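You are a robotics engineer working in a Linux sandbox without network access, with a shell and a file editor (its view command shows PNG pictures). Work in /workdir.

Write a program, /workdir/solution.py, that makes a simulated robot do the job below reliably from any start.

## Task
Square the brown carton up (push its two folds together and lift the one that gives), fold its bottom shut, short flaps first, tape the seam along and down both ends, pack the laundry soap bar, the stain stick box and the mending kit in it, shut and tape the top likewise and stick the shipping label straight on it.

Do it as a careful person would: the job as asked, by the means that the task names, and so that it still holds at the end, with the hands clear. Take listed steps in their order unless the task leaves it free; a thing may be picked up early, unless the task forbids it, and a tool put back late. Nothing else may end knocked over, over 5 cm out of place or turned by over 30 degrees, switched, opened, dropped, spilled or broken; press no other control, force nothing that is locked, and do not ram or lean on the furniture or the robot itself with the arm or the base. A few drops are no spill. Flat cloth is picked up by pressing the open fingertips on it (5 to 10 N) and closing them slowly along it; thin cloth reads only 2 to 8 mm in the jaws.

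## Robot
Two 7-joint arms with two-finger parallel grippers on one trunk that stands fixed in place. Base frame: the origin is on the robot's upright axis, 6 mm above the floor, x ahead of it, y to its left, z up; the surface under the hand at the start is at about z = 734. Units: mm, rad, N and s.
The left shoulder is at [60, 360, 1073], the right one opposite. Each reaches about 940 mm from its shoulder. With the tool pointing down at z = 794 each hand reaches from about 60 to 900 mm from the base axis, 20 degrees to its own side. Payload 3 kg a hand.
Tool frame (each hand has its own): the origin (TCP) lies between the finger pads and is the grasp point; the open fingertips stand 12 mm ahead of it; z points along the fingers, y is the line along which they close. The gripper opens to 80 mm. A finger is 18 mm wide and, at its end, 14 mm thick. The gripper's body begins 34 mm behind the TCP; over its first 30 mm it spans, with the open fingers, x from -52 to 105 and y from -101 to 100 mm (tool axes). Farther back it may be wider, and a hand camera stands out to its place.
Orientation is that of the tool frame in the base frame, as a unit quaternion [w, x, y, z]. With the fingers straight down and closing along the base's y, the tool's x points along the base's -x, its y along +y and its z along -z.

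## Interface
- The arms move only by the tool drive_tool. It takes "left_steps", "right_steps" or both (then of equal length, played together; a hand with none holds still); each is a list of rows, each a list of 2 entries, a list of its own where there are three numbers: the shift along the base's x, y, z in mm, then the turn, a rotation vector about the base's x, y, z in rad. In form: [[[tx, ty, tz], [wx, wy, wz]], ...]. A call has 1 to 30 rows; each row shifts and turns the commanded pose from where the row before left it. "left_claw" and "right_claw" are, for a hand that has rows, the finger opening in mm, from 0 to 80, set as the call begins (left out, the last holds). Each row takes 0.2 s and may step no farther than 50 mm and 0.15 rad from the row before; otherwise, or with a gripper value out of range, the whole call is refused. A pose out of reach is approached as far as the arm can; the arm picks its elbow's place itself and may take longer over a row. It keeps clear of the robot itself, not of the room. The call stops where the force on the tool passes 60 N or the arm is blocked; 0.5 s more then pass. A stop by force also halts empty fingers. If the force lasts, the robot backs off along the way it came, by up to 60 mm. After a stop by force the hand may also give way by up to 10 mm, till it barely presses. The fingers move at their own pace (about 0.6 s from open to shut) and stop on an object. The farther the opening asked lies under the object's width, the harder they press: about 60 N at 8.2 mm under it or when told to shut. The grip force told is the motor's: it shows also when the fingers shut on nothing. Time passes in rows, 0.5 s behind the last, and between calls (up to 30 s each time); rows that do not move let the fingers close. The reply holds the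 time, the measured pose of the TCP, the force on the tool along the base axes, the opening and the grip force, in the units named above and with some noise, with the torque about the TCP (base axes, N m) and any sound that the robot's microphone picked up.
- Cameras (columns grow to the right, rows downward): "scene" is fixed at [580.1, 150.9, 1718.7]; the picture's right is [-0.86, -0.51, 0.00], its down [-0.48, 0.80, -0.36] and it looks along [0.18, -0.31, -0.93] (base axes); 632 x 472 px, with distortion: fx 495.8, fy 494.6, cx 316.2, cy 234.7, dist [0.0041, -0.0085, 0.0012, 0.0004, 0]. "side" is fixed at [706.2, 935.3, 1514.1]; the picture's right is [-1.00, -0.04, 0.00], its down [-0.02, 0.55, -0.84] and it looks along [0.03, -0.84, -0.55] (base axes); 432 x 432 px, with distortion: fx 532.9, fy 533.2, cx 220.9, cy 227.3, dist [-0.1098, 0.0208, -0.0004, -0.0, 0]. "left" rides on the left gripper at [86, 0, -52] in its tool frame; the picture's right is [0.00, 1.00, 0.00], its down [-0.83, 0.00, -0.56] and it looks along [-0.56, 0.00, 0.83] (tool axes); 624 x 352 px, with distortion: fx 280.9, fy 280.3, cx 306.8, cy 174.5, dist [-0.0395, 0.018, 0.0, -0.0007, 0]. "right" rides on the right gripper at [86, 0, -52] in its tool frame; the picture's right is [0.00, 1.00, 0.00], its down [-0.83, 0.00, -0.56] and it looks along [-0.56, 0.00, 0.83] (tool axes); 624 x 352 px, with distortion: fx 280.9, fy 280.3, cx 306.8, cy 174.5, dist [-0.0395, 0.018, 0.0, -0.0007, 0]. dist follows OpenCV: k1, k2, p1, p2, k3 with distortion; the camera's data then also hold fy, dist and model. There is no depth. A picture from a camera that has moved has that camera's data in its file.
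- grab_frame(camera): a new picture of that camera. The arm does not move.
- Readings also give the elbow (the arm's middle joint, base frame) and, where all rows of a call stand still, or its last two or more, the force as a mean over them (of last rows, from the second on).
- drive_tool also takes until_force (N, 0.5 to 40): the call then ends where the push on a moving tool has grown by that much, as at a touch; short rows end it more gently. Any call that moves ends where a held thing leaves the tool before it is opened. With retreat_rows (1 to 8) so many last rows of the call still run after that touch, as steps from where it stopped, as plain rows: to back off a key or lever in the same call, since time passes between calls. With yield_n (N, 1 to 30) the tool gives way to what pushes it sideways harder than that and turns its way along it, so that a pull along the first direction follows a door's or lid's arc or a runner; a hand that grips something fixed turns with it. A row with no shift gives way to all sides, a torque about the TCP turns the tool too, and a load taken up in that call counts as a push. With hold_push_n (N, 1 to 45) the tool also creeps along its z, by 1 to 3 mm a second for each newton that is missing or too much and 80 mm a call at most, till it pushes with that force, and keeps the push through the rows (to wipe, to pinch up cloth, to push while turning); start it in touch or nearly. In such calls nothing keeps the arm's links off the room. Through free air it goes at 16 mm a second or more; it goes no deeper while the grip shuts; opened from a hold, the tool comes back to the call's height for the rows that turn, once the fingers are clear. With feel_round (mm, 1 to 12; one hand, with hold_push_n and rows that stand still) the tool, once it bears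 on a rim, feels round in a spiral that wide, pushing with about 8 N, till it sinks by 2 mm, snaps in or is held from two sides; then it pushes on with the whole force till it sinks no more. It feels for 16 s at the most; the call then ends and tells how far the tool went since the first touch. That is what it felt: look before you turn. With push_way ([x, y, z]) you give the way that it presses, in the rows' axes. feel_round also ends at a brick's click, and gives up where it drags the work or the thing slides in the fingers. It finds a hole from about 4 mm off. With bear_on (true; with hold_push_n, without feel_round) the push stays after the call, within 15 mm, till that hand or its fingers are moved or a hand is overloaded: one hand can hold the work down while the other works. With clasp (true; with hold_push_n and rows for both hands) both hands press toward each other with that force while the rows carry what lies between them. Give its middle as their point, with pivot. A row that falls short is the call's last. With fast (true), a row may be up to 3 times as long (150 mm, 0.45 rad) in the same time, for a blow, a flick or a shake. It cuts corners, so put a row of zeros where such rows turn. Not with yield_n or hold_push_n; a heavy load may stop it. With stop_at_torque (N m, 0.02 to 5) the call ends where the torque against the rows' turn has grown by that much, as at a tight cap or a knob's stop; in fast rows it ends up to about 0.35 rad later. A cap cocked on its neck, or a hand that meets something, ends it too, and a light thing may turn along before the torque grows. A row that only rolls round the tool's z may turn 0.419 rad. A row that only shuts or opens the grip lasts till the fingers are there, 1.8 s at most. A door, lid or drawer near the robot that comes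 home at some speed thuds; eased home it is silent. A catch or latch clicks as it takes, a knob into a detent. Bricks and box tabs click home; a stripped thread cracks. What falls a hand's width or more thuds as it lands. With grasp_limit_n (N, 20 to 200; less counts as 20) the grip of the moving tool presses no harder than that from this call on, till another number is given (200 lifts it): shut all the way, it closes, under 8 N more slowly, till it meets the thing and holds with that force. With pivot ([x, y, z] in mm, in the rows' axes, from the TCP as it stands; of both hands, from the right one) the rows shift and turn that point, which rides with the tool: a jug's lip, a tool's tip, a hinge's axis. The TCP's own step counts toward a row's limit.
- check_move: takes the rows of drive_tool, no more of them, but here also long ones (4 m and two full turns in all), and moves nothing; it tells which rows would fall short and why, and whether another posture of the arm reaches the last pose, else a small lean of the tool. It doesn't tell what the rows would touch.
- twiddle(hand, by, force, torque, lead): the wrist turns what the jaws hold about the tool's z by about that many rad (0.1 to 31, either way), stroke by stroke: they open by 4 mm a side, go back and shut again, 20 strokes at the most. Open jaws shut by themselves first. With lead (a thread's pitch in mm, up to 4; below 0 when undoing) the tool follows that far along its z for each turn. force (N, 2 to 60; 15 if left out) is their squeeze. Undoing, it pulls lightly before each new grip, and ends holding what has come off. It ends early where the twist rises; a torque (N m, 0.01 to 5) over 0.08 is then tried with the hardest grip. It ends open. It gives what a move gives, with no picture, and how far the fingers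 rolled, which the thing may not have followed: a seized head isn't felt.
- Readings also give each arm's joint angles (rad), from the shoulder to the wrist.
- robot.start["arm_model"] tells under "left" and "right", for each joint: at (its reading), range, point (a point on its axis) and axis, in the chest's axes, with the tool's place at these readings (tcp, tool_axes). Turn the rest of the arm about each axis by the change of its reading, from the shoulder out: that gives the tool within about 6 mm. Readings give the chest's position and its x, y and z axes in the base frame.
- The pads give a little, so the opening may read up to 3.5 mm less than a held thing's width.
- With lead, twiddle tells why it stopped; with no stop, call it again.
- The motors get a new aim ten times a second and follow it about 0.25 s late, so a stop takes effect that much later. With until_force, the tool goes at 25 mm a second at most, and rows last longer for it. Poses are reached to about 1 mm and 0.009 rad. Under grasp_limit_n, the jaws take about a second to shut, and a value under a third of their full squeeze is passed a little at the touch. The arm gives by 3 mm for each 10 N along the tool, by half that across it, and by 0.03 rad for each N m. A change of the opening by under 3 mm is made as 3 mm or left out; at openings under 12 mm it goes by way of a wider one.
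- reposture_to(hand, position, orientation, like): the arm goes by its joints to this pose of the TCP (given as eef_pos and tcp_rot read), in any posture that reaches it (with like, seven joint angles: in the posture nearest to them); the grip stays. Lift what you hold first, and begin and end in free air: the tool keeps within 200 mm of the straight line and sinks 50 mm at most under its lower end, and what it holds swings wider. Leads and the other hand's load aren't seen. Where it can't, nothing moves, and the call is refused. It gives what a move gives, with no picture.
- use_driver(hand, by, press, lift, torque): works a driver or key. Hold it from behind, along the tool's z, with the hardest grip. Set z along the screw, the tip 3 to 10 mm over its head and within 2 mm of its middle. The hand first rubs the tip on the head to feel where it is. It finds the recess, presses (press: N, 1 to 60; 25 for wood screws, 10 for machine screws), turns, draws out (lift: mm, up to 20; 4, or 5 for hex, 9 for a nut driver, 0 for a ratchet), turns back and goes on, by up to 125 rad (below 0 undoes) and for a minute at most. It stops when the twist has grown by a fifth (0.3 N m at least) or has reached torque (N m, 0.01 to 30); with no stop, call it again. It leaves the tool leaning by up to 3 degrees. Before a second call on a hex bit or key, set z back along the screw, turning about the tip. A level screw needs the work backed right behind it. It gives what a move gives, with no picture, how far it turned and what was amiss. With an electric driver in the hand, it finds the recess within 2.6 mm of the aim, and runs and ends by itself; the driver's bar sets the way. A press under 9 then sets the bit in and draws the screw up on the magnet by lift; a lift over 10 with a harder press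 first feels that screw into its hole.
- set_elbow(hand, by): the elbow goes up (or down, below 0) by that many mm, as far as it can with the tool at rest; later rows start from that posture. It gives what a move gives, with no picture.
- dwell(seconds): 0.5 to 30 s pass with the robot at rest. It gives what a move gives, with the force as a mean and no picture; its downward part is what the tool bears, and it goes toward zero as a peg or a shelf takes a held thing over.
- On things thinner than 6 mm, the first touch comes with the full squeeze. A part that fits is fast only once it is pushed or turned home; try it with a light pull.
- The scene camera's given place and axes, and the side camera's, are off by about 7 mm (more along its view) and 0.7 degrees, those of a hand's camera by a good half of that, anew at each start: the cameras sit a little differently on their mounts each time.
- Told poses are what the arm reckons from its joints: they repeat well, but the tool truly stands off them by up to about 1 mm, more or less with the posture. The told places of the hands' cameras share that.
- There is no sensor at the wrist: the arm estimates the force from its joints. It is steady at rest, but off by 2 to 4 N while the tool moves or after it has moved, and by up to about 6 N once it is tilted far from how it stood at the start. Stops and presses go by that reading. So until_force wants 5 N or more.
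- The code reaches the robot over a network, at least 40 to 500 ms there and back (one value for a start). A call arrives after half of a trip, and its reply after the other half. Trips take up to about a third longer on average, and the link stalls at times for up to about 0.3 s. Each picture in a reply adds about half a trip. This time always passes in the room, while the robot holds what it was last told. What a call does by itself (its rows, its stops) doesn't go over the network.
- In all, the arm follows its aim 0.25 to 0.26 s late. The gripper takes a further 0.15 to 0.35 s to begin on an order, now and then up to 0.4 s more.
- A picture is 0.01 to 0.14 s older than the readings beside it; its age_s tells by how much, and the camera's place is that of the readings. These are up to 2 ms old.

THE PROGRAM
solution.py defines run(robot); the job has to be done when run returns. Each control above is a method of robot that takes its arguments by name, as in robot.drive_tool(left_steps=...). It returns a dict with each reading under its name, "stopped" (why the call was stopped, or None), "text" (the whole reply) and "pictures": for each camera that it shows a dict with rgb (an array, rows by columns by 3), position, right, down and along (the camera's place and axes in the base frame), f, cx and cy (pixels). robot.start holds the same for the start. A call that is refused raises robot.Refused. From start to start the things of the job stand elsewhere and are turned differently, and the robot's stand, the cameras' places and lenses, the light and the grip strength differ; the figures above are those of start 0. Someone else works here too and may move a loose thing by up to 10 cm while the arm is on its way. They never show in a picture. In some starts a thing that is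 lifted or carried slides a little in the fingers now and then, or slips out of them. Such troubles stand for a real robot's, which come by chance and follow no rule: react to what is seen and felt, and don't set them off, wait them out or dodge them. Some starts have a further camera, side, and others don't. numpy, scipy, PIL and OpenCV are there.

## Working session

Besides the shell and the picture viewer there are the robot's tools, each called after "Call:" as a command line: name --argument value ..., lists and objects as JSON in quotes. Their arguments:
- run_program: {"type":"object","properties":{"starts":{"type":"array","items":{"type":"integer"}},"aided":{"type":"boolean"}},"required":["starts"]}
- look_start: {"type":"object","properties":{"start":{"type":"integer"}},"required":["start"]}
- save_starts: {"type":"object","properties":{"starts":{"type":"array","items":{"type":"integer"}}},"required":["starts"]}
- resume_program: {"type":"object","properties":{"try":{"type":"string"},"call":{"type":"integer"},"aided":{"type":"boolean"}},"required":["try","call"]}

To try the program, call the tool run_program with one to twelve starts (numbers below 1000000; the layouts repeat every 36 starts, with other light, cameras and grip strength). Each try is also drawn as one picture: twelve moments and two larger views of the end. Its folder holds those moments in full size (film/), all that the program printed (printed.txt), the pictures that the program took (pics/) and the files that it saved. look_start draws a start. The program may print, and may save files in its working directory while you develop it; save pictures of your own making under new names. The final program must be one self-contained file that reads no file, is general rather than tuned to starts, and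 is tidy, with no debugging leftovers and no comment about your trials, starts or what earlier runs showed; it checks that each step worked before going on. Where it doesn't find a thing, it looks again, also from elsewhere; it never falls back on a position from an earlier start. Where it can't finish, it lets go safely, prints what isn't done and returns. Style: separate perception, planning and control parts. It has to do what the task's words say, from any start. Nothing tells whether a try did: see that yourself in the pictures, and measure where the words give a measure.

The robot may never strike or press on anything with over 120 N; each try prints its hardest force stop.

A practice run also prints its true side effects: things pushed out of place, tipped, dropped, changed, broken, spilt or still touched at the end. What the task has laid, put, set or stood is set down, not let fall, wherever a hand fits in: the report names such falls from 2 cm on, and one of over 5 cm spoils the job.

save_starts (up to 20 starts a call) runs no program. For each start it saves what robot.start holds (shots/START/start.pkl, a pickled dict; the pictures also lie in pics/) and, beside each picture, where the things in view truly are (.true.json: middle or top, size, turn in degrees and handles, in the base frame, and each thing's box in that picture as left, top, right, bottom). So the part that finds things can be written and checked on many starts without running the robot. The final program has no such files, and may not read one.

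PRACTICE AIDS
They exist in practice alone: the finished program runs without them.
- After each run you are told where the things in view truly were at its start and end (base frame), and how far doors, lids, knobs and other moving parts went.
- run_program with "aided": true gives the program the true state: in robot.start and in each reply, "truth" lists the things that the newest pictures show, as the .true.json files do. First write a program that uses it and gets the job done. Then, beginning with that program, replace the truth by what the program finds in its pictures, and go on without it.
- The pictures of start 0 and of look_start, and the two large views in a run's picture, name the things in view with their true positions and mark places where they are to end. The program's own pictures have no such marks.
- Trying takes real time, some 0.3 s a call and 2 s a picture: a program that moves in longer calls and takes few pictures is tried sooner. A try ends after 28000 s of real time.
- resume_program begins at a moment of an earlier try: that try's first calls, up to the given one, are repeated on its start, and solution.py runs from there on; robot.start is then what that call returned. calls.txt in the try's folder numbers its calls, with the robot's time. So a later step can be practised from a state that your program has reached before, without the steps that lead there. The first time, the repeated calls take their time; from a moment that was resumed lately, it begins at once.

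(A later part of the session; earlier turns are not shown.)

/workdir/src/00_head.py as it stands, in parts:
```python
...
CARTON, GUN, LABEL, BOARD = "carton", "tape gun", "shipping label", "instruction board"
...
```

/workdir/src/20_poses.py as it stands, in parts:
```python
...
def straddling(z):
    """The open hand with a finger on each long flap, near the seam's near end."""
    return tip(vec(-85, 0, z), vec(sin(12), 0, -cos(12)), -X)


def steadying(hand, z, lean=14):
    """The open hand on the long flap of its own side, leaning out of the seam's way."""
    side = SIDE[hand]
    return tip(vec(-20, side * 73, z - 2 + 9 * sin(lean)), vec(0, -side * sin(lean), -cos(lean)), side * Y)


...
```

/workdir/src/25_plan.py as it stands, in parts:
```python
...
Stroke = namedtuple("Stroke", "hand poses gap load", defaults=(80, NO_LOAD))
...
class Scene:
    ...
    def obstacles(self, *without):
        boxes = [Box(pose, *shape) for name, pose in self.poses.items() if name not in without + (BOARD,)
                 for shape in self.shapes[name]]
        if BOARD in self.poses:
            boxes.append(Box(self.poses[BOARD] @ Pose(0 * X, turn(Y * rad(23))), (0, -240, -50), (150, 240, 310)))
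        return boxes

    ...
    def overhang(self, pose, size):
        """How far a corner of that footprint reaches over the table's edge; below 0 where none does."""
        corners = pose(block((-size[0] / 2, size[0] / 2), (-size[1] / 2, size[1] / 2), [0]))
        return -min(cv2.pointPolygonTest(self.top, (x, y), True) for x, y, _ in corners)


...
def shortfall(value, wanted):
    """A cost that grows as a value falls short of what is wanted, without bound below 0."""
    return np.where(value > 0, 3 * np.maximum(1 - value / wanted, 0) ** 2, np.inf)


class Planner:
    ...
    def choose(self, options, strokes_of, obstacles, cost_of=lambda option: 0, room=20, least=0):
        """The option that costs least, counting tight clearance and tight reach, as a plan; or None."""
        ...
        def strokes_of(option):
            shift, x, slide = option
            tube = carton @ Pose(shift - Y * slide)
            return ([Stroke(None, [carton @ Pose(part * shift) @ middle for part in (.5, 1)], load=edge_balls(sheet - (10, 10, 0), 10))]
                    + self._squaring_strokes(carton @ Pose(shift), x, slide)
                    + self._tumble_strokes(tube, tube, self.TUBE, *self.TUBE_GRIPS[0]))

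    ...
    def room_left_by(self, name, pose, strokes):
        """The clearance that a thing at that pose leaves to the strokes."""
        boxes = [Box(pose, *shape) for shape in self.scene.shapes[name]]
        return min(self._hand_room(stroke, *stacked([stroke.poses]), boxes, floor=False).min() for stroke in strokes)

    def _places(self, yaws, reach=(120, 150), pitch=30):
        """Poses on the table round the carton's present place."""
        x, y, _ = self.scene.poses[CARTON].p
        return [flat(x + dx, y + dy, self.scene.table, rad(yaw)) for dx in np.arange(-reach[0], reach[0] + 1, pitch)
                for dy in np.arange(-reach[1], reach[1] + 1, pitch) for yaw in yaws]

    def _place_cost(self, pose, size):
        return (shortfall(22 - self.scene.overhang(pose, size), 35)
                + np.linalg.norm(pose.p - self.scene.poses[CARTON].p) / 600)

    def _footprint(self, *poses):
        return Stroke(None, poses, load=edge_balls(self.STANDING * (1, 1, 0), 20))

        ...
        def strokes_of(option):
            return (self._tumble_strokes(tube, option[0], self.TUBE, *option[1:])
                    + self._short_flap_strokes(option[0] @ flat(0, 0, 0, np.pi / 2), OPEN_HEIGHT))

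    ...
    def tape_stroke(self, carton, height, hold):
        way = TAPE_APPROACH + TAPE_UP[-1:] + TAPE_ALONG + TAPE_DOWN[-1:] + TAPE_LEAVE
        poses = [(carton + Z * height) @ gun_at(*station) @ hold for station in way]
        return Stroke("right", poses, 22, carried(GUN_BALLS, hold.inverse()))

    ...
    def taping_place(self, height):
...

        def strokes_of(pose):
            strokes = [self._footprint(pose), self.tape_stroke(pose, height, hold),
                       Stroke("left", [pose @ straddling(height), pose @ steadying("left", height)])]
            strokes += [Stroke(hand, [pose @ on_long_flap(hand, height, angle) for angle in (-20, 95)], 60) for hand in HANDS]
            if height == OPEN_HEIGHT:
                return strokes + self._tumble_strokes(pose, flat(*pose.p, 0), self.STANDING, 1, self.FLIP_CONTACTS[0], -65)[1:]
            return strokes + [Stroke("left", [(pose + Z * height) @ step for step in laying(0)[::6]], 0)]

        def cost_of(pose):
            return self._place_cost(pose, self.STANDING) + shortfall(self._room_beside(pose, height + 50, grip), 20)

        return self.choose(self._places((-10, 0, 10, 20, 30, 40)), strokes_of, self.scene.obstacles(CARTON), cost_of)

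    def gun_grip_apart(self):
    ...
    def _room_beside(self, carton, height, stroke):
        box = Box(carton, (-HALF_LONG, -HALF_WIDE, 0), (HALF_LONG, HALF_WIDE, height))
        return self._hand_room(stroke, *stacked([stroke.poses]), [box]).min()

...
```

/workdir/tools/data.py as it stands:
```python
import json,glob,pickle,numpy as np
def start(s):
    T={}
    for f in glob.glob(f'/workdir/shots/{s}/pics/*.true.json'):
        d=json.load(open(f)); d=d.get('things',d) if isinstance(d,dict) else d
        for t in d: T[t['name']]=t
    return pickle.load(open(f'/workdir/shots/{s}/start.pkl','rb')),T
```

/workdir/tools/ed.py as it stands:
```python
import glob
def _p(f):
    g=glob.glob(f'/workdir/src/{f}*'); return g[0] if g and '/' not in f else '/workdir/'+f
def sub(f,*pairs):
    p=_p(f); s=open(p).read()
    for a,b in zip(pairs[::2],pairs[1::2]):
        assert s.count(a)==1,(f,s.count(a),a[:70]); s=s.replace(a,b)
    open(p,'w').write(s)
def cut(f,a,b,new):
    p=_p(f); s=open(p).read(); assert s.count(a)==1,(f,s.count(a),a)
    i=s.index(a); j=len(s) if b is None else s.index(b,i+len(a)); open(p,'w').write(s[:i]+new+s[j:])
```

```bash
cd /workdir && cat > /tmp/e.py <<'E'
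from ed import *
sub('25_plan','''        def strokes_of(pose):
            strokes = [self._footprint(pose), self.tape_stroke(pose, height, hold),
                       Stroke("left", [pose @ straddling(height), pose @ steadying("left", height)])]
''','''        def beside_gun(pose):
            strokes = [self._footprint(pose), Stroke("left", [pose @ straddling(height), pose @ steadying("left", height)])]
''','''            return self._place_cost(pose, self.STANDING) + shortfall(self._room_beside(pose, height + 50, grip), 20)

        return self.choose(self._places((-10, 0, 10, 20, 30, 40)), strokes_of, self.scene.obstacles(CARTON), cost_of)
''','''            room = min(self._room_beside(pose, height + 50, grip), self.room_left_by(GUN, self.scene.poses[GUN], beside_gun(pose)))
            return self._place_cost(pose, self.STANDING) + shortfall(room, 20)

        return self.choose(self._places((-10, 0, 10, 20, 30, 40)), lambda pose: [self.tape_stroke(pose, height, hold)] + beside_gun(pose),
                           self.scene.obstacles(CARTON, GUN), cost_of)
''')
E
./py /tmp/e.py; WHY=1 ./py tools/pp.py 23 3 2>&1 | cut -c1-220 | tail -30
```

```text
23 sq [-40. -50.] (0, 100) dr up T [.08 20] 714,-81,-10 t g 0 f P R t sDRAG[.97 1] lDRAG mDRAG T NONE !! 'NoneType' object has no attri 22s
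 3 sq [-40. -10.] (-12, 130) dr up T [.15 17] 696,-124,-10 t g 32 f P R t s l[.11 10] mDRAG T [.12 126] t L 0 s r 13s
   WHY good_grip 4 of 4
      right room 15@2 slack -1.00 pose0 j4 q=[ 0.81  1.43 -0.    0.31 -0.14  1.07 -2.73] wrist 77@2
   WHY good_grip 12 of 12
      right room -0@2 slack -1.00 pose2 j7 q=[ 0.8   1.46 -0.2   0.41 -0.08  1.45  2.19] wrist 46@0
   WHY _dragging 332 of 432
      None room -13@0 
      right room 10@2 slack 0.54 pose2 j2 q=[ 0.55  1.18  0.24  0.92 -0.14  1.4  -2.85] wrist 17@2
   WHY _dragging 664 of 864
      None room -13@1 
      right room 16@2 slack 0.48 pose2 j2 q=[ 0.5   1.24  0.32  0.85 -0.03  1.29 -2.23] wrist -10@2
   WHY good_grip 12 of 12
      right room -0@2 slack -1.00 pose2 j7 q=[ 0.8   1.46 -0.2   0.41 -0.08  1.45  2.19] wrist 46@0
   WHY good_grip 12 of 12
      right room 50@0 slack -1.00 pose0 j4 q=[ 0.74  1.45 -0.08  0.17 -0.1   1.68 -0.59] wrist -41@2
   WHY _dragging 1170 of 1296
      None room 27@4 
      right room -1@1 slack 0.65 pose0 j4 q=[ 0.58  0.99  0.2   1.01 -0.35  1.47 -0.46] wrist 24@2
   WHY taping_place 265 of 594
      right room 115@8 slack -1.00 pose5 j4 q=[0.28 1.73 0.13 0.1  1.4  1.59 1.82] wrist 52@11
      None room 208@0 
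      left room 162@1 slack 1.00 pose1 j2 q=[ 0.16  0.72  0.4   1.67 -0.07  0.68 -1.06] wrist 258@0
      left room 140@1 slack 0.95 pose1 j2 q=[ 0.38  0.78  0.18  1.54  0.43  0.66 -1.39] wrist 249@1
      right room 140@1 slack 1.13 pose1 j2 q=[ 0.22  0.6   0.11  1.81  0.59  0.68 -1.72] wrist 236@1
      left room 141@1 slack 1.03 pose1 j2 q=[ 0.44  0.69  0.26  1.68 -0.93  0.55 -0.21] wrist 229@1
   WHY good_grip 12 of 12
      right room 40@2 slack -1.00 pose0 j4 q=[ 0.8   1.42 -0.06  0.32 -0.28  1.46 -1.36] wrist 43@2
```

```bash
cd /workdir && cat > /tmp/e.py <<'E'
from ed import *
sub('25_plan','''            room = min(self._room_beside(pose, height + 50, grip), self.room_left_by(GUN, self.scene.poses[GUN], beside_gun(pose)))
            return self._place_cost(pose, self.STANDING) + shortfall(room, 20)

        return self.choose(self._places((-10, 0, 10, 20, 30, 40)), lambda pose: [self.tape_stroke(pose, height, hold)] + beside_gun(pose),
                           self.scene.obstacles(CARTON, GUN), cost_of)
''','''            room = min(self._room_beside(pose, height + 50, grip), self.room_left_by(GUN, self.scene.poses[GUN], beside_gun(pose)))
            return self._place_cost(pose, self.STANDING) + shortfall(room, 20)

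        places = [pose + X * max(over - 12, 0) for pose in self._places((-10, 0, 10, 20, 30, 40), (150, 210))
                  if (over := self.scene.overhang(pose, self.STANDING)) < 40]
        return self.choose(places, lambda pose: [self.tape_stroke(pose, height, hold)] + beside_gun(pose),
                           self.scene.obstacles(CARTON, GUN), cost_of)
''')
E
./py /tmp/e.py; ./py tools/pp.py 23 3 13 4 2>&1 | cut -c1-220 | tail -30
```

```text
23 sq [-40. -50.] (0, 100) dr up T 707,-111,-10 t g 0 f P R t sDRAG[.97 1] lDRAG mDRAG T [.19 28] t L 15 s r 18s
 3 sq [-40. -10.] (-12, 130) dr up T [.09 17] 703,-124,-10 t g 32 f P R t s l[.11 10] mDRAG T [.14 104] t L 0 s r 14s
13 sq [0. 0.] (0, 100) up T [.23 35] 632,-239,0 t g 0 f P R t s l mDRAG T t L 0 s r 15s
 4 sq [-20. -40.] (0, 100) dr up T [.22 43] 590,-313,0 t g 0 f P R t s l mDRAG T t L 15 s r 13s
```

```bash
cd /workdir && sed -i 's/max(over - 12, 0)/max(over - 18, 0)/' src/25_plan.py && ./build && cat dev/hooks.py | head -90
```

```text
# ======== DEV ONLY ========
import re, builtins, pickle, sys, time, traceback, base64, zlib
np.set_printoptions(legacy="1.25",precision=2, suppress=True, linewidth=170)
_L=open('log.txt','w')
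def print(*a,**k): builtins.print(*a,file=_L,flush=True)
def fm(v,n=0): return ','.join(f'{x:.{n}f}' for x in v)
def ps(p): return 'None' if p is None else f'{p.p[0]:.1f},{p.p[1]:.1f},{np.degrees(p.yaw):.1f}'
def _where():
    f=sys._getframe(2); names=[]
    while f and f.f_code.co_name!='run':
        if f.f_code.co_name not in ('move','go','shift','<lambda>','<listcomp>','call','wrapped'): names.append(f.f_code.co_name)
        f=f.f_back
    return '<'.join(names[:2])
def _truth(T):
    o=[]; a={}
    for t in T:
        n=t['name']
        if 'now' in t and n.startswith('brown'): a[''.join(w[0] for w in n.split()[2:4])]=t['now']
        elif not n.startswith('brown carton '): o.append(f"{n.split()[:2][-1][:5]}:{fm(t['centre'])}/{t['yaw']:.0f}"+(f"/t{t['tilt']:.0f}" if t.get('tilt',0)>2 else ''))
    return ' '.join(o)+' '+' '.join(f'{k}={a[k]:.0f}' for k in sorted(a,key=lambda k:k[1:]+k[0]) if abs(a[k])>1.5)
class Spy:
    def __init__(s,robot,n): s.r=robot; s.n=n; s.start=robot.start; s.Refused=robot.Refused; s.job=None; s.t=0
    def __getattr__(s,name):
        def call(**k):
            w=_where()
            try: rep=getattr(s.r,name)(**k)
            except s.Refused as e: s.n+=1; print(f'[{s.n}] {w} {name} REFUSED',str(e)[:200]); raise
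            s.n+=1
            if name=='grab_frame':
                p=rep['pictures'][k['camera']]; T=rep.get('truth') or []; T=T.get('things',T) if isinstance(T,dict) else T
                cv2.imwrite(f'v{s.n:03d}.png',p['rgb'][:,:,::-1]); h=k['camera']
                pickle.dump(dict({a:b for a,b in p.items() if a!='rgb'},truth=T,hand=h,where=w,gap=s.job.arms.gap(h) if h in HANDS else 0,state=_state(s.job)),open(f'v{s.n:03d}.pkl','wb'))
                print(f'[{s.n}] {w} PIC {h}',_truth(T)); return rep
            hs=[h for h in HANDS if h+'_steps' in k or k.get('hand')==h] or HANDS; s.t=rep['time']
            extra=[l for l in rep['text'].split('\n') if l and not l.startswith(('left_','right_','time','chest','stops so','hardest')) and 'joints allow' not in l]
            print(f"[{s.n}] {rep['time']:.0f}s {w}",name[:6] if name!='drive_tool' else '',*[f"|{h[0]} {fm(rep[h+'_eef_pos'])} F{fm(rep[h+'_force'])} g{rep[h+'_finger_gap']:.1f}"+(f"/{rep[h+'_grasp_force']:.1f}" if rep[h+'_grasp_force']>.4 else '')+(' q'+fm(rep[h+'_joint angles'],1)) for h in hs],*[e[:150] for e in extra])
            if globals().get('WATCH') and re.search(WATCH,w):
                T=s.r.grab_frame(camera='scene').get('truth') or []; s.n+=1; print('      T',_truth(T.get('things',T) if isinstance(T,dict) else T))
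            return rep
        return call
def _state(job):
    P=lambda p: None if p is None else (p.p.tolist(),p.R.tolist())
    sc=job.scene
    return dict(table=float(sc.table),top=None if sc.top is None else sc.top.tolist(),poses={n:P(p) for n,p in sc.poses.items()},shape=[[list(map(float,v)) for v in b] for b in sc.shapes[CARTON]],
                mounts={h:m.tolist() for h,m in job.eyes.mounts.items()},chroma={h:np.mean(m,0).tolist() for h,m in job.eyes.chromas.items() if m},aim={h:P(p) for h,p in job.arms.aim.items()},home=P(job.gun_home),packer=job.packer)
def _restore(job,d):
    P=lambda p: None if p is None else Pose(p[0],np.array(p[1]))
    sc=job.scene; sc.table=d['table']; sc.top=np.float32(d['top']); sc.poses={n:P(p) for n,p in d['poses'].items()}; sc.shapes[CARTON]=[tuple(map(np.array,b)) for b in d['shape']]
    for h in HANDS: job.eyes.mounts[h][:]=d['mounts'][h]; job.eyes.chromas[h]=[np.array(d['chroma'][h])]*3; job.arms.aim[h]=P(d['aim'][h])
    job.gun_home=P(d['home']); job.packer=d['packer']
def _show(x):
    if isinstance(x,Pose): return ps(x)
    if isinstance(x,Plan): return _show(x.option)
    if isinstance(x,(tuple,list)): return '('+' '.join(map(_show,x[:6]))+')'
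    if isinstance(x,float): return f'{x:.2f}'
    return str(x)
def _trace(owner,name):
    f=owner[name] if isinstance(owner,dict) else getattr(owner,name)
    def wrapped(*a,**k):
        t=time.process_time(); r=f(*a,**k); t=time.process_time()-t
        print('    ',name,*[x for x in a if isinstance(x,str)],'->',_show(r),f'{t:.0f}s' if t>2 else ''); return r
    owner.__setitem__(name,wrapped) if isinstance(owner,dict) else setattr(owner,name,wrapped)
for _n in TRACE:
    if _n in globals(): _trace(globals(),_n)
    else:
        for _c in (Planner,Job,Eyes):
            if hasattr(_c,_n): _trace(_c,_n)
def run(robot):
    spy=Spy(robot,RESUME['call'] if RESUME else 0)
    if RESUME: spy.start=dict(RESUME['start'],**robot.start)
    job=spy.job=Job(spy); steps=job.steps(); first=0; t0=time.time(); msg='ALL DONE'
    if RESUME: _restore(job,RESUME); first=RESUME['step']
    try:
        for k in range(first,min(len(steps),LAST+1)+1):
            pickle.dump(dict(_state(job),call=spy.n,step=k,start={'arm_model':spy.start['arm_model']}),open(f'state{k}.pkl','wb'))
            if k>=len(steps) or k>LAST: break
            print(f'=== STEP {k} {steps[k][0]} call {spy.n} real {time.time()-t0:.0f}s cpu {time.process_time():.0f}s'); steps[k][1]()
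        if LAST>=len(steps)-1: job.withdraw()
    except Exception as e:
        msg=f'FAILED step {k} call {spy.n}: {type(e).__name__} {str(e)[:150]}'; print(msg); print(''.join(traceback.format_exc().splitlines(True)[-12:]))
        print('AIM',{h:(job.arms.aim[h].p,job.arms.joints(h)) for h in HANDS})
    builtins.print(msg,f'sim {spy.t:.0f}s real {time.time()-t0:.0f}s')
_init=Failure.__init__
def _finit(self,*a): _init(self,*a); print('  !!',type(self).__name__,str(a[0])[:90] if a else '')
Failure.__init__=_finit
_cu=close_up
def close_up(name,pose,view,lifted):
    s,f=_cu(name,pose,view,lifted); d=pose.inverse()@s; print('     close_up',name[:5],'L' if lifted else '',fm(d.p),fm(np.degrees(rotvec(d.R))),f'{f:.2f}'); return s,f
```

Call:
run_program --starts '[0,3,7,10,12,13,14,15]' --aided true

```text
start 0: the program ran to its end; ended at 1355 s after 589 calls; force stops 0; side effects: none; picture: runs/069_start0/film.png
truly, at the start (base frame, mm): brown carton middle [716.0, -137.0, 735.0], turned -95.0 degrees; laundry soap bar middle [659.0, 50.0, 751.0], turned -174.0 degrees; brown carton inside top [671.0, -133.0, 822.0], turned -95.0 degrees; stain stick box middle [668.0, 144.0, 752.0], turned 12.0 degrees; mending kit middle [778.0, 85.0, 748.0], turned -120.0 degrees; shipping label middle [893.0, 109.0, 809.0], turned -104.0 degrees; brown carton back bottom flap middle [607.0, -297.0, 745.0], turned to 0.0 degrees (shut 90.0, open 0.0); brown carton front bottom flap middle [622.0, -128.0, 735.0], turned to 0.0 degrees (shut 90.0, open 0.0); brown carton left bottom flap middle [629.0, -94.0, 742.0], turned to 0.0 degrees (shut 90.0, open 0.0); brown carton back wall middle [700.0, -306.0, 745.0], turned to 178.0 degrees (shut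 90.0, open 0.0); brown carton left wall middle [719.0, -102.0, 742.0], turned to 2.0 degrees (shut 90.0, open 0.0); brown carton back top flap middle [794.0, -314.0, 745.0], turned to 0.0 degrees (shut 90.0, open 0.0); brown carton front top flap middle [809.0, -145.0, 735.0], turned to 0.0 degrees (shut 90.0, open 0.0)
truly, at the end (base frame, mm): brown carton middle [710.0, -109.0, 786.0], turned -11.0 degrees; laundry soap bar middle [716.0, -221.0, 757.0], turned -100.0 degrees; brown carton inside top [694.0, -194.0, 742.0], turned -11.0 degrees; stain stick box middle [669.0, -223.0, 757.0], turned 80.0 degrees; mending kit middle [686.0, -233.0, 789.0], turned -100.0 degrees; shipping label middle [705.0, -151.0, 839.0], turned -99.0 degrees
truly, parts that move: brown carton back bottom flap turns from 90 (shut) to 0 (open) degrees: 0 at the start, 0 to 90.3 on the way, 90 at the end; brown carton front bottom flap turns from 90 (shut) to 0 (open) degrees: 0 at the start, -0.3 to 90.3 on the way, 90 at the end; brown carton left bottom flap turns from 90 (shut) to 0 (open) degrees: 0 at the start, 0 to 151.5 on the way, 89.7 at the end; brown carton back wall turns from 90 (shut) to 0 (open) degrees: 178 at the start, 45 to 178 on the way, 92.2 at the end; brown carton left wall turns from 90 (shut) to 0 (open) degrees: 2 at the start, 2 to 135 on the way, 87.8 at the end; brown carton back top flap turns from 90 (shut) to 0 (open) degrees: 0 at the start, -0.2 to 90.3 on the way, 90.2 at the end; brown carton front top flap turns from 90 (shut) to 0 (open) degrees: 0 at the start, 0 to 90.3 on the way, 90.2 at the end; brown carton right bottom flap turns from 90 (shut) to 0 (open) degrees: -0 at the start, -0 to 149.7 on the way, 89.8 at the end
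ALL DONE sim 1354s real 1206s

start 3: the program ran to its end; ended at 97 s after 42 calls; force stops 0; side effects: parcel back is still touched; parcel left is still touched; picture: runs/069_start3/film.png
truly, at the start (base frame, mm): brown carton middle [733.0, -156.0, 733.0], turned -93.0 degrees; laundry soap bar middle [771.0, 35.0, 748.0], turned -1.0 degrees; brown carton inside top [688.0, -153.0, 820.0], turned -93.0 degrees; stain stick box middle [643.0, 35.0, 749.0], turned 3.0 degrees; mending kit middle [716.0, 131.0, 745.0], turned -55.0 degrees; shipping label middle [920.0, 140.0, 806.0], turned -70.0 degrees; brown carton back bottom flap middle [630.0, -320.0, 743.0], turned to 0.0 degrees (shut 90.0, open 0.0); brown carton right bottom flap middle [632.0, -356.0, 736.0], turned to -0.0 degrees (shut 90.0, open 0.0); brown carton front bottom flap middle [639.0, -151.0, 733.0], turned to 0.0 degrees (shut 90.0, open 0.0); brown carton left bottom flap middle [645.0, -116.0, 740.0], turned to 0.0 degrees (shut 90.0, open 0.0); brown carton back wall middle [724.0, -325.0, 743.0], turned to 178.0 degrees (shut 90.0, open 0.0); brown carton right wall middle [722.0, -361.0, 736.0], turned to 2.0 degrees (shut 90.0, open 0.0); brown carton left wall middle [735.0, -121.0, 740.0], turned to 2.0 degrees (shut 90.0, open 0.0); label feeder middle [945.0, 149.0, 769.0], turned -70.0 degrees
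truly, at the end (base frame, mm): brown carton middle [685.0, -289.0, 736.0], turned -94.0 degrees; laundry soap bar middle [771.0, 35.0, 748.0], turned -1.0 degrees; brown carton inside top [641.0, -285.0, 823.0], turned -94.0 degrees; stain stick box middle [643.0, 35.0, 749.0], turned 3.0 degrees; mending kit middle [716.0, 131.0, 745.0], turned -55.0 degrees; shipping label middle [920.0, 140.0, 806.0], turned -70.0 degrees; brown carton left wall middle [689.0, -225.0, 802.0], turned to 47.7 degrees (shut 90.0, open 0.0); brown carton back wall middle [677.0, -402.0, 867.0], turned to 132.3 degrees (shut 90.0, open 0.0); brown carton right wall middle [673.0, -467.0, 802.0], turned to 47.7 degrees (shut 90.0, open 0.0); brown carton right bottom flap middle [583.0, -461.0, 802.0], turned to -0.0 degrees (shut 90.0, open 0.0); brown carton back bottom flap middle [584.0, -396.0, 867.0], turned to 0.0 degrees (shut 90.0, open 0.0); brown carton left bottom flap middle [600.0, -218.0, 802.0], turned to 0.0 degrees (shut 90.0, open 0.0); brown carton left top flap middle [779.0, -231.0, 801.0], turned to 0.0 degrees (shut 90.0, open 0.0); brown carton right top flap middle [763.0, -473.0, 801.0], turned to -0.0 degrees (shut 90.0, open 0.0); brown carton back top flap middle [771.0, -408.0, 867.0], turned to 0.0 degrees (shut 90.0, open 0.0); brown carton front bottom flap middle [591.0, -283.0, 736.0], turned to 0.0 degrees (shut 90.0, open 0.0)
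truly, parts that move: brown carton back bottom flap turns from 90 (shut) to 0 (open) degrees: 0 at the start, 0 to 0 on the way, 0 at the end; brown carton right bottom flap turns from 90 (shut) to 0 (open) degrees: -0 at the start, -0 to -0 on the way, -0 at the end; brown carton front bottom flap turns from 90 (shut) to 0 (open) degrees: 0 at the start, 0 to 0 on the way, 0 at the end; brown carton left bottom flap turns from 90 (shut) to 0 (open) degrees: 0 at the start, 0 to 0 on the way, 0 at the end; brown carton back wall turns from 90 (shut) to 0 (open) degrees: 178 at the start, 132.3 to 178 on the way, 132.3 at the end; brown carton right wall turns from 90 (shut) to 0 (open) degrees: 2 at the start, 2 to 47.7 on the way, 47.7 at the end; brown carton left wall turns from 90 (shut) to 0 (open) degrees: 2 at the start, 2 to 47.7 on the way, 47.7 at the end; brown carton right top flap turns from 90 (shut) to 0 (open) degrees: -0 at the start, -0 to -0 on the way, -0 at the end
FAILED step 1 call 42: FellShort a hand fell short of its goal sim 96s real 84s

start 7: the program ran to its end; ended at 1569 s after 767 calls; force stops 0; side effects: pc stick was dropped, not set down; stain stick box was let fall 19 cm into its place; picture: runs/069_start7/film.png
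truly, at the start (base frame, mm): brown carton middle [540.0, -236.0, 735.0], turned -87.0 degrees; laundry soap bar middle [470.0, -1.0, 751.0], turned 158.0 degrees; brown carton inside top [495.0, -238.0, 822.0], turned -87.0 degrees; stain stick box middle [527.0, 77.0, 752.0], turned 177.0 degrees; mending kit middle [616.0, -24.0, 748.0], turned -24.0 degrees; shipping label middle [791.0, -1.0, 809.0], turned -83.0 degrees; brown carton left bottom flap middle [448.0, -205.0, 742.0], turned to 0.0 degrees (shut 90.0, open 0.0); brown carton front bottom flap middle [446.0, -240.0, 735.0], turned to 0.0 degrees (shut 90.0, open 0.0); brown carton left wall middle [538.0, -200.0, 742.0], turned to 2.0 degrees (shut 90.0, open 0.0); brown carton back bottom flap middle [454.0, -410.0, 745.0], turned to 0.0 degrees (shut 90.0, open 0.0); brown carton back wall middle [548.0, -405.0, 745.0], turned to 178.0 degrees (shut 90.0, open 0.0); brown carton left top flap middle [628.0, -196.0, 742.0], turned to 0.0 degrees (shut 90.0, open 0.0); brown carton front top flap middle [634.0, -231.0, 735.0], turned to 0.0 degrees (shut 90.0, open 0.0); brown carton back top flap middle [642.0, -401.0, 745.0], turned to 0.0 degrees (shut 90.0, open 0.0); label feeder middle [817.0, 2.0, 771.0], turned -83.0 degrees
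truly, at the end (base frame, mm): brown carton middle [559.0, -314.0, 786.0], turned 92.0 degrees; laundry soap bar middle [629.0, -368.0, 758.0], turned -162.0 degrees; brown carton inside top [645.0, -311.0, 741.0], turned 92.0 degrees; stain stick box middle [602.0, -296.0, 758.0], turned 108.0 degrees; mending kit middle [604.0, -297.0, 790.0], turned -179.0 degrees; shipping label middle [791.0, -1.0, 809.0], turned -83.0 degrees; brown carton front top flap middle [558.0, -314.0, 880.0], turned to -0.2 degrees (shut 90.0, open 0.0); brown carton right top flap middle [643.0, -229.0, 850.0], turned to 66.0 degrees (shut 90.0, open 0.0); brown carton left top flap middle [648.0, -390.0, 840.0], turned to 79.8 degrees (shut 90.0, open 0.0); brown carton right wall middle [642.0, -189.0, 786.0], turned to 90.0 degrees (shut 90.0, open 0.0); brown carton left wall middle [649.0, -433.0, 786.0], turned to 90.0 degrees (shut 90.0, open 0.0); brown carton back top flap middle [732.0, -309.0, 880.0], turned to 0.9 degrees (shut 90.0, open 0.0); blue tape gun middle [611.0, -597.0, 763.0], turned 7.0 degrees; brown carton right bottom flap middle [643.0, -233.0, 739.0], turned to 89.7 degrees (shut 90.0, open 0.0); brown carton left bottom flap middle [648.0, -390.0, 739.0], turned to 89.7 degrees (shut 90.0, open 0.0); brown carton front bottom flap middle [602.0, -312.0, 735.0], turned to 90.0 degrees (shut 90.0, open 0.0)
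truly, parts that move: brown carton left bottom flap turns from 90 (shut) to 0 (open) degrees: 0 at the start, 0 to 150.9 on the way, 89.7 at the end; brown carton front bottom flap turns from 90 (shut) to 0 (open) degrees: 0 at the start, 0 to 90.4 on the way, 90 at the end; brown carton left wall turns from 90 (shut) to 0 (open) degrees: 2 at the start, 2 to 135 on the way, 90 at the end; brown carton back bottom flap turns from 90 (shut) to 0 (open) degrees: 0 at the start, -0.3 to 90.3 on the way, 90 at the end; brown carton back wall turns from 90 (shut) to 0 (open) degrees: 178 at the start, 45 to 178 on the way, 90 at the end; brown carton left top flap turns from 90 (shut) to 0 (open) degrees: 0 at the start, -0.5 to 131.5 on the way, 79.8 at the end; brown carton front top flap turns from 90 (shut) to 0 (open) degrees: 0 at the start, -0.4 to 3.1 on the way, -0.2 at the end; brown carton back top flap turns from 90 (shut) to 0 (open) degrees: 0 at the start, -0.5 to 3 on the way, 0.9 at the end
FAILED step 8 call 767: Failure the short flaps do not stay folded sim 1569s real 1223s

start 10: the program ran to its end; ended at 1363 s after 564 calls; force stops 0; side effects: none; picture: runs/069_start10/film.png
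truly, at the start (base frame, mm): brown carton middle [715.0, -168.0, 743.0], turned -89.0 degrees; laundry soap bar middle [786.0, 20.0, 758.0], turned 3.0 degrees; brown carton inside top [670.0, -169.0, 830.0], turned -89.0 degrees; stain stick box middle [601.0, 137.0, 759.0], turned 2.0 degrees; mending kit middle [624.0, 56.0, 755.0], turned 157.0 degrees; shipping label middle [812.0, 120.0, 816.0], turned -88.0 degrees; brown carton back bottom flap middle [625.0, -340.0, 753.0], turned to 0.0 degrees (shut 90.0, open 0.0); label feeder middle [838.0, 121.0, 779.0], turned -88.0 degrees; brown carton front bottom flap middle [621.0, -170.0, 743.0], turned to 0.0 degrees (shut 90.0, open 0.0); brown carton right bottom flap middle [630.0, -375.0, 746.0], turned to -0.0 degrees (shut 90.0, open 0.0); brown carton left bottom flap middle [624.0, -135.0, 750.0], turned to 0.0 degrees (shut 90.0, open 0.0); brown carton back wall middle [719.0, -338.0, 753.0], turned to 178.0 degrees (shut 90.0, open 0.0); brown carton right wall middle [720.0, -373.0, 746.0], turned to 2.0 degrees (shut 90.0, open 0.0); brown carton left wall middle [714.0, -133.0, 750.0], turned to 2.0 degrees (shut 90.0, open 0.0); brown carton back top flap middle [813.0, -335.0, 753.0], turned to 0.0 degrees (shut 90.0, open 0.0); brown carton right top flap middle [810.0, -371.0, 746.0], turned to -0.0 degrees (shut 90.0, open 0.0)
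truly, at the end (base frame, mm): brown carton middle [698.0, -121.0, 794.0], turned -10.0 degrees; laundry soap bar middle [660.0, -228.0, 764.0], turned 80.0 degrees; brown carton inside top [683.0, -206.0, 749.0], turned -10.0 degrees; stain stick box middle [704.0, -243.0, 765.0], turned 80.0 degrees; mending kit middle [673.0, -247.0, 796.0], turned 81.0 degrees; shipping label middle [691.0, -163.0, 846.0], turned -99.0 degrees
truly, parts that move: brown carton back bottom flap turns from 90 (shut) to 0 (open) degrees: 0 at the start, -0.4 to 90.3 on the way, 90 at the end; brown carton front bottom flap turns from 90 (shut) to 0 (open) degrees: 0 at the start, -0.2 to 90.3 on the way, 90 at the end; brown carton right bottom flap turns from 90 (shut) to 0 (open) degrees: -0 at the start, -0 to 150.6 on the way, 89.7 at the end; brown carton left bottom flap turns from 90 (shut) to 0 (open) degrees: 0 at the start, 0 to 150.3 on the way, 89.7 at the end; brown carton back wall turns from 90 (shut) to 0 (open) degrees: 178 at the start, 45 to 178 on the way, 91 at the end; brown carton right wall turns from 90 (shut) to 0 (open) degrees: 2 at the start, 2 to 135 on the way, 89 at the end; brown carton left wall turns from 90 (shut) to 0 (open) degrees: 2 at the start, 2 to 135 on the way, 89 at the end; brown carton back top flap turns from 90 (shut) to 0 (open) degrees: 0 at the start, 0 to 90.4 on the way, 90.2 at the end
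ALL DONE sim 1363s real 1234s

start 12: the program ran to its end; ended at 1333 s after 537 calls; force stops 0; side effects: none; picture: runs/069_start12/film.png
truly, at the start (base frame, mm): brown carton middle [586.0, -161.0, 744.0], turned -88.0 degrees; laundry soap bar middle [570.0, 41.0, 759.0], turned 176.0 degrees; brown carton inside top [541.0, -163.0, 831.0], turned -88.0 degrees; stain stick box middle [598.0, 118.0, 760.0], turned 0.0 degrees; mending kit middle [676.0, 28.0, 756.0], turned -102.0 degrees; shipping label middle [822.0, 67.0, 817.0], turned -123.0 degrees; brown carton back wall middle [593.0, -331.0, 754.0], turned to 178.0 degrees (shut 90.0, open 0.0); brown carton back bottom flap middle [499.0, -335.0, 754.0], turned to 0.0 degrees (shut 90.0, open 0.0); brown carton back top flap middle [687.0, -327.0, 754.0], turned to 0.0 degrees (shut 90.0, open 0.0); brown carton front bottom flap middle [492.0, -165.0, 744.0], turned to 0.0 degrees (shut 90.0, open 0.0); brown carton left wall middle [585.0, -126.0, 751.0], turned to 2.0 degrees (shut 90.0, open 0.0); brown carton left bottom flap middle [495.0, -130.0, 751.0], turned to 0.0 degrees (shut 90.0, open 0.0); brown carton front top flap middle [680.0, -157.0, 744.0], turned to 0.0 degrees (shut 90.0, open 0.0); brown carton left top flap middle [674.0, -122.0, 751.0], turned to 0.0 degrees (shut 90.0, open 0.0); blue tape gun middle [740.0, -563.0, 771.0], turned -5.0 degrees; label feeder middle [844.0, 53.0, 780.0], turned -123.0 degrees
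truly, at the end (base frame, mm): brown carton middle [619.0, -181.0, 795.0], turned 0.0 degrees; laundry soap bar middle [596.0, -290.0, 765.0], turned 90.0 degrees; brown carton inside top [619.0, -268.0, 750.0], turned 0.0 degrees; stain stick box middle [643.0, -301.0, 766.0], turned 90.0 degrees; mending kit middle [614.0, -305.0, 797.0], turned 90.0 degrees; shipping label middle [616.0, -223.0, 847.0], turned -88.0 degrees; brown carton left top flap middle [540.0, -269.0, 840.0], turned to 91.9 degrees (shut 90.0, open 0.0); brown carton back top flap middle [618.0, -312.0, 845.0], turned to 90.3 degrees (shut 90.0, open 0.0); brown carton back wall middle [618.0, -355.0, 795.0], turned to 89.5 degrees (shut 90.0, open 0.0); brown carton left wall middle [497.0, -269.0, 795.0], turned to 90.5 degrees (shut 90.0, open 0.0)
truly, parts that move: brown carton back wall turns from 90 (shut) to 0 (open) degrees: 178 at the start, 45 to 178 on the way, 89.5 at the end; brown carton back bottom flap turns from 90 (shut) to 0 (open) degrees: 0 at the start, 0 to 90.4 on the way, 90 at the end; brown carton back top flap turns from 90 (shut) to 0 (open) degrees: 0 at the start, -0.1 to 90.4 on the way, 90.3 at the end; brown carton front bottom flap turns from 90 (shut) to 0 (open) degrees: 0 at the start, 0 to 90.5 on the way, 90 at the end; brown carton left wall turns from 90 (shut) to 0 (open) degrees: 2 at the start, 2 to 135 on the way, 90.5 at the end; brown carton left bottom flap turns from 90 (shut) to 0 (open) degrees: 0 at the start, 0 to 155.8 on the way, 89.7 at the end; brown carton front top flap turns from 90 (shut) to 0 (open) degrees: 0 at the start, -0.5 to 90.4 on the way, 90.3 at the end; brown carton left top flap turns from 90 (shut) to 0 (open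) degrees: 0 at the start, 0 to 153.1 on the way, 91.9 at the end
ALL DONE sim 1333s real 1225s

start 13: the program ran to its end; ended at 1319 s after 497 calls; force stops 0; side effects: none; picture: runs/069_start13/film.png
truly, at the start (base frame, mm): brown carton middle [670.0, -179.0, 741.0], turned -95.0 degrees; laundry soap bar middle [606.0, 26.0, 756.0], turned -5.0 degrees; brown carton inside top [625.0, -176.0, 828.0], turned -95.0 degrees; stain stick box middle [612.0, 106.0, 757.0], turned -5.0 degrees; mending kit middle [717.0, 93.0, 753.0], turned -95.0 degrees; shipping label middle [820.0, 65.0, 815.0], turned -95.0 degrees; brown carton back bottom flap middle [563.0, -341.0, 751.0], turned to 0.0 degrees (shut 90.0, open 0.0); brown carton front bottom flap middle [576.0, -172.0, 741.0], turned to 0.0 degrees (shut 90.0, open 0.0); brown carton left bottom flap middle [583.0, -137.0, 748.0], turned to 0.0 degrees (shut 90.0, open 0.0); brown carton back wall middle [656.0, -349.0, 751.0], turned to 178.0 degrees (shut 90.0, open 0.0); brown carton left wall middle [672.0, -144.0, 748.0], turned to 2.0 degrees (shut 90.0, open 0.0); label feeder middle [846.0, 62.0, 777.0], turned -95.0 degrees; brown carton back top flap middle [750.0, -356.0, 751.0], turned to 0.0 degrees (shut 90.0, open 0.0); brown carton left top flap middle [762.0, -151.0, 748.0], turned to 0.0 degrees (shut 90.0, open 0.0); brown carton front top flap middle [763.0, -187.0, 741.0], turned to 0.0 degrees (shut 90.0, open 0.0)
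truly, at the end (base frame, mm): brown carton middle [695.0, -140.0, 792.0], turned -10.0 degrees; laundry soap bar middle [653.0, -246.0, 762.0], turned 80.0 degrees; brown carton inside top [680.0, -226.0, 747.0], turned -10.0 degrees; mending kit middle [665.0, -265.0, 795.0], turned 79.0 degrees; shipping label middle [682.0, -183.0, 844.0], turned -99.0 degrees; blue tape gun middle [661.0, -616.0, 768.0], turned 5.0 degrees
truly, parts that move: brown carton back bottom flap turns from 90 (shut) to 0 (open) degrees: 0 at the start, 0 to 90.3 on the way, 90 at the end; brown carton front bottom flap turns from 90 (shut) to 0 (open) degrees: 0 at the start, -0.1 to 90.3 on the way, 90 at the end; brown carton left bottom flap turns from 90 (shut) to 0 (open) degrees: 0 at the start, 0 to 151 on the way, 89.7 at the end; brown carton back wall turns from 90 (shut) to 0 (open) degrees: 178 at the start, 45 to 178 on the way, 88 at the end; brown carton left wall turns from 90 (shut) to 0 (open) degrees: 2 at the start, 2 to 135 on the way, 92 at the end; brown carton back top flap turns from 90 (shut) to 0 (open) degrees: 0 at the start, -0.2 to 90.3 on the way, 90.2 at the end; brown carton left top flap turns from 90 (shut) to 0 (open) degrees: 0 at the start, 0 to 150.8 on the way, 90.7 at the end; brown carton front top flap turns from 90 (shut) to 0 (open) degrees: 0 at the start, 0 to 90.3 on the way, 90.2 at the end
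ALL DONE sim 1318s real 1198s

start 14: the program ran to its end; ended at 381 s after 122 calls; force stops 0; side effects: none; picture: runs/069_start14/film.png
truly, at the start (base frame, mm): brown carton middle [743.0, -250.0, 744.0], turned -90.0 degrees; laundry soap bar middle [557.0, -25.0, 759.0], turned -143.0 degrees; brown carton inside top [698.0, -251.0, 831.0], turned -90.0 degrees; stain stick box middle [537.0, 91.0, 760.0], turned 8.0 degrees; mending kit middle [669.0, 89.0, 756.0], turned -93.0 degrees; shipping label middle [778.0, -14.0, 817.0], turned -79.0 degrees; brown carton back bottom flap middle [650.0, -421.0, 754.0], turned to 0.0 degrees (shut 90.0, open 0.0); brown carton front bottom flap middle [649.0, -251.0, 744.0], turned to 0.0 degrees (shut 90.0, open 0.0); brown carton left bottom flap middle [653.0, -216.0, 751.0], turned to 0.0 degrees (shut 90.0, open 0.0); brown carton right bottom flap middle [654.0, -456.0, 747.0], turned to -0.0 degrees (shut 90.0, open 0.0); brown carton back wall middle [744.0, -420.0, 754.0], turned to 178.0 degrees (shut 90.0, open 0.0); brown carton left wall middle [743.0, -215.0, 751.0], turned to 2.0 degrees (shut 90.0, open 0.0); brown carton right wall middle [744.0, -456.0, 747.0], turned to 2.0 degrees (shut 90.0, open 0.0); label feeder middle [804.0, -9.0, 780.0], turned -79.0 degrees; brown carton back top flap middle [838.0, -419.0, 754.0], turned to 0.0 degrees (shut 90.0, open 0.0); brown carton front top flap middle [837.0, -250.0, 744.0], turned to 0.0 degrees (shut 90.0, open 0.0)
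truly, at the end (base frame, mm): brown carton middle [601.0, -244.0, 879.0], turned -180.0 degrees; laundry soap bar middle [557.0, -25.0, 759.0], turned -143.0 degrees; brown carton inside top [601.0, -330.0, 923.0], turned -180.0 degrees; stain stick box middle [537.0, 91.0, 760.0], turned 8.0 degrees; mending kit middle [669.0, 89.0, 756.0], turned -93.0 degrees; shipping label middle [778.0, -14.0, 817.0], turned -79.0 degrees; brown carton front bottom flap middle [601.0, -278.0, 955.0], turned to 53.4 degrees (shut 90.0, open 0.0); brown carton right bottom flap middle [521.0, -331.0, 924.0], turned to 91.6 degrees (shut 90.0, open 0.0); brown carton back bottom flap middle [598.0, -383.0, 955.0], turned to 53.4 degrees (shut 90.0, open 0.0); brown carton back wall middle [599.0, -417.0, 879.0], turned to 90.9 degrees (shut 90.0, open 0.0); brown carton right wall middle [478.0, -331.0, 879.0], turned to 89.1 degrees (shut 90.0, open 0.0); brown carton left bottom flap middle [678.0, -330.0, 924.0], turned to 91.5 degrees (shut 90.0, open 0.0); brown carton right top flap middle [478.0, -331.0, 789.0], turned to 0.0 degrees (shut 90.0, open 0.0); brown carton back top flap middle [599.0, -417.0, 785.0], turned to 0.3 degrees (shut 90.0, open 0.0); brown carton left wall middle [722.0, -331.0, 879.0], turned to 89.1 degrees (shut 90.0, open 0.0)
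truly, parts that move: brown carton back bottom flap turns from 90 (shut) to 0 (open) degrees: 0 at the start, -0.1 to 90.3 on the way, 53.4 at the end; brown carton front bottom flap turns from 90 (shut) to 0 (open) degrees: 0 at the start, 0 to 90.3 on the way, 53.4 at the end; brown carton left bottom flap turns from 90 (shut) to 0 (open) degrees: 0 at the start, 0 to 152.2 on the way, 91.5 at the end; brown carton right bottom flap turns from 90 (shut) to 0 (open) degrees: -0 at the start, -0 to 152.3 on the way, 91.6 at the end; brown carton back wall turns from 90 (shut) to 0 (open) degrees: 178 at the start, 45 to 178 on the way, 90.9 at the end; brown carton left wall turns from 90 (shut) to 0 (open) degrees: 2 at the start, 2 to 135 on the way, 89.1 at the end; brown carton right wall turns from 90 (shut) to 0 (open) degrees: 2 at the start, 2 to 135 on the way, 89.1 at the end; brown carton back top flap turns from 90 (shut) to 0 (open) degrees: 0 at the start, 0 to 0.6 on the way, 0.3 at the end
FAILED step 5 call 122: FellShort a hand fell short of its goal sim 381s real 309s

start 15: the program ran to its end; ended at 692 s after 286 calls; force stops 0; side effects: none; picture: runs/069_start15/film.png
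truly, at the start (base frame, mm): brown carton middle [635.0, -206.0, 744.0], turned -88.0 degrees; laundry soap bar middle [648.0, -24.0, 759.0], turned -178.0 degrees; brown carton inside top [590.0, -208.0, 831.0], turned -88.0 degrees; stain stick box middle [609.0, 71.0, 760.0], turned -8.0 degrees; mending kit middle [758.0, 3.0, 756.0], turned -88.0 degrees; shipping label middle [888.0, 22.0, 818.0], turned -99.0 degrees; brown carton back bottom flap middle [547.0, -380.0, 754.0], turned to 0.0 degrees (shut 90.0, open 0.0); brown carton front bottom flap middle [541.0, -210.0, 744.0], turned to 0.0 degrees (shut 90.0, open 0.0); brown carton left bottom flap middle [544.0, -175.0, 751.0], turned to 0.0 degrees (shut 90.0, open 0.0); brown carton back wall middle [641.0, -376.0, 754.0], turned to 178.0 degrees (shut 90.0, open 0.0); brown carton left wall middle [634.0, -171.0, 751.0], turned to 2.0 degrees (shut 90.0, open 0.0); brown carton back top flap middle [735.0, -373.0, 754.0], turned to 0.0 degrees (shut 90.0, open 0.0); brown carton left top flap middle [723.0, -168.0, 751.0], turned to 0.0 degrees (shut 90.0, open 0.0); brown carton front top flap middle [729.0, -203.0, 744.0], turned to 0.0 degrees (shut 90.0, open 0.0)
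truly, at the end (base frame, mm): brown carton middle [663.0, -293.0, 879.0], turned -11.0 degrees; laundry soap bar middle [648.0, -24.0, 759.0], turned -178.0 degrees; brown carton inside top [680.0, -208.0, 923.0], turned -11.0 degrees; stain stick box middle [609.0, 71.0, 760.0], turned -8.0 degrees; mending kit middle [758.0, 3.0, 756.0], turned -88.0 degrees; shipping label middle [888.0, 22.0, 818.0], turned -99.0 degrees; brown carton right bottom flap middle [760.0, -222.0, 926.0], turned to 90.0 degrees (shut 90.0, open 0.0); brown carton right wall middle [802.0, -232.0, 879.0], turned to 87.7 degrees (shut 90.0, open 0.0); brown carton front bottom flap middle [671.0, -250.0, 929.0], turned to 90.3 degrees (shut 90.0, open 0.0); brown carton back bottom flap middle [695.0, -166.0, 929.0], turned to 90.3 degrees (shut 90.0, open 0.0); brown carton front top flap middle [663.0, -292.0, 785.0], turned to 0.5 degrees (shut 90.0, open 0.0); brown carton left bottom flap middle [605.0, -194.0, 925.0], turned to 90.4 degrees (shut 90.0, open 0.0); blue tape gun middle [971.0, -421.0, 770.0], turned -83.0 degrees; brown carton back wall middle [703.0, -124.0, 879.0], turned to 92.3 degrees (shut 90.0, open 0.0); brown carton left wall middle [563.0, -184.0, 879.0], turned to 87.7 degrees (shut 90.0, open 0.0); leaflet middle [1121.0, -313.0, 875.0], turned -92.0 degrees
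truly, parts that move: brown carton back bottom flap turns from 90 (shut) to 0 (open) degrees: 0 at the start, -0.4 to 90.3 on the way, 90.3 at the end; brown carton front bottom flap turns from 90 (shut) to 0 (open) degrees: 0 at the start, -0.7 to 90.3 on the way, 90.3 at the end; brown carton left bottom flap turns from 90 (shut) to 0 (open) degrees: 0 at the start, 0 to 151.1 on the way, 90.4 at the end; brown carton back wall turns from 90 (shut) to 0 (open) degrees: 178 at the start, 45 to 178 on the way, 92.3 at the end; brown carton left wall turns from 90 (shut) to 0 (open) degrees: 2 at the start, 2 to 135 on the way, 87.7 at the end; brown carton back top flap turns from 90 (shut) to 0 (open) degrees: 0 at the start, -0.5 to 0.4 on the way, -0.4 at the end; brown carton left top flap turns from 90 (shut) to 0 (open) degrees: 0 at the start, 0 to 0 on the way, -0 at the end; brown carton front top flap turns from 90 (shut) to 0 (open) degrees: 0 at the start, 0 to 0.8 on the way, 0.5 at the end
FAILED step 5 call 286: Failure no way was found to shift the tape gun sim 692s real 704s
```

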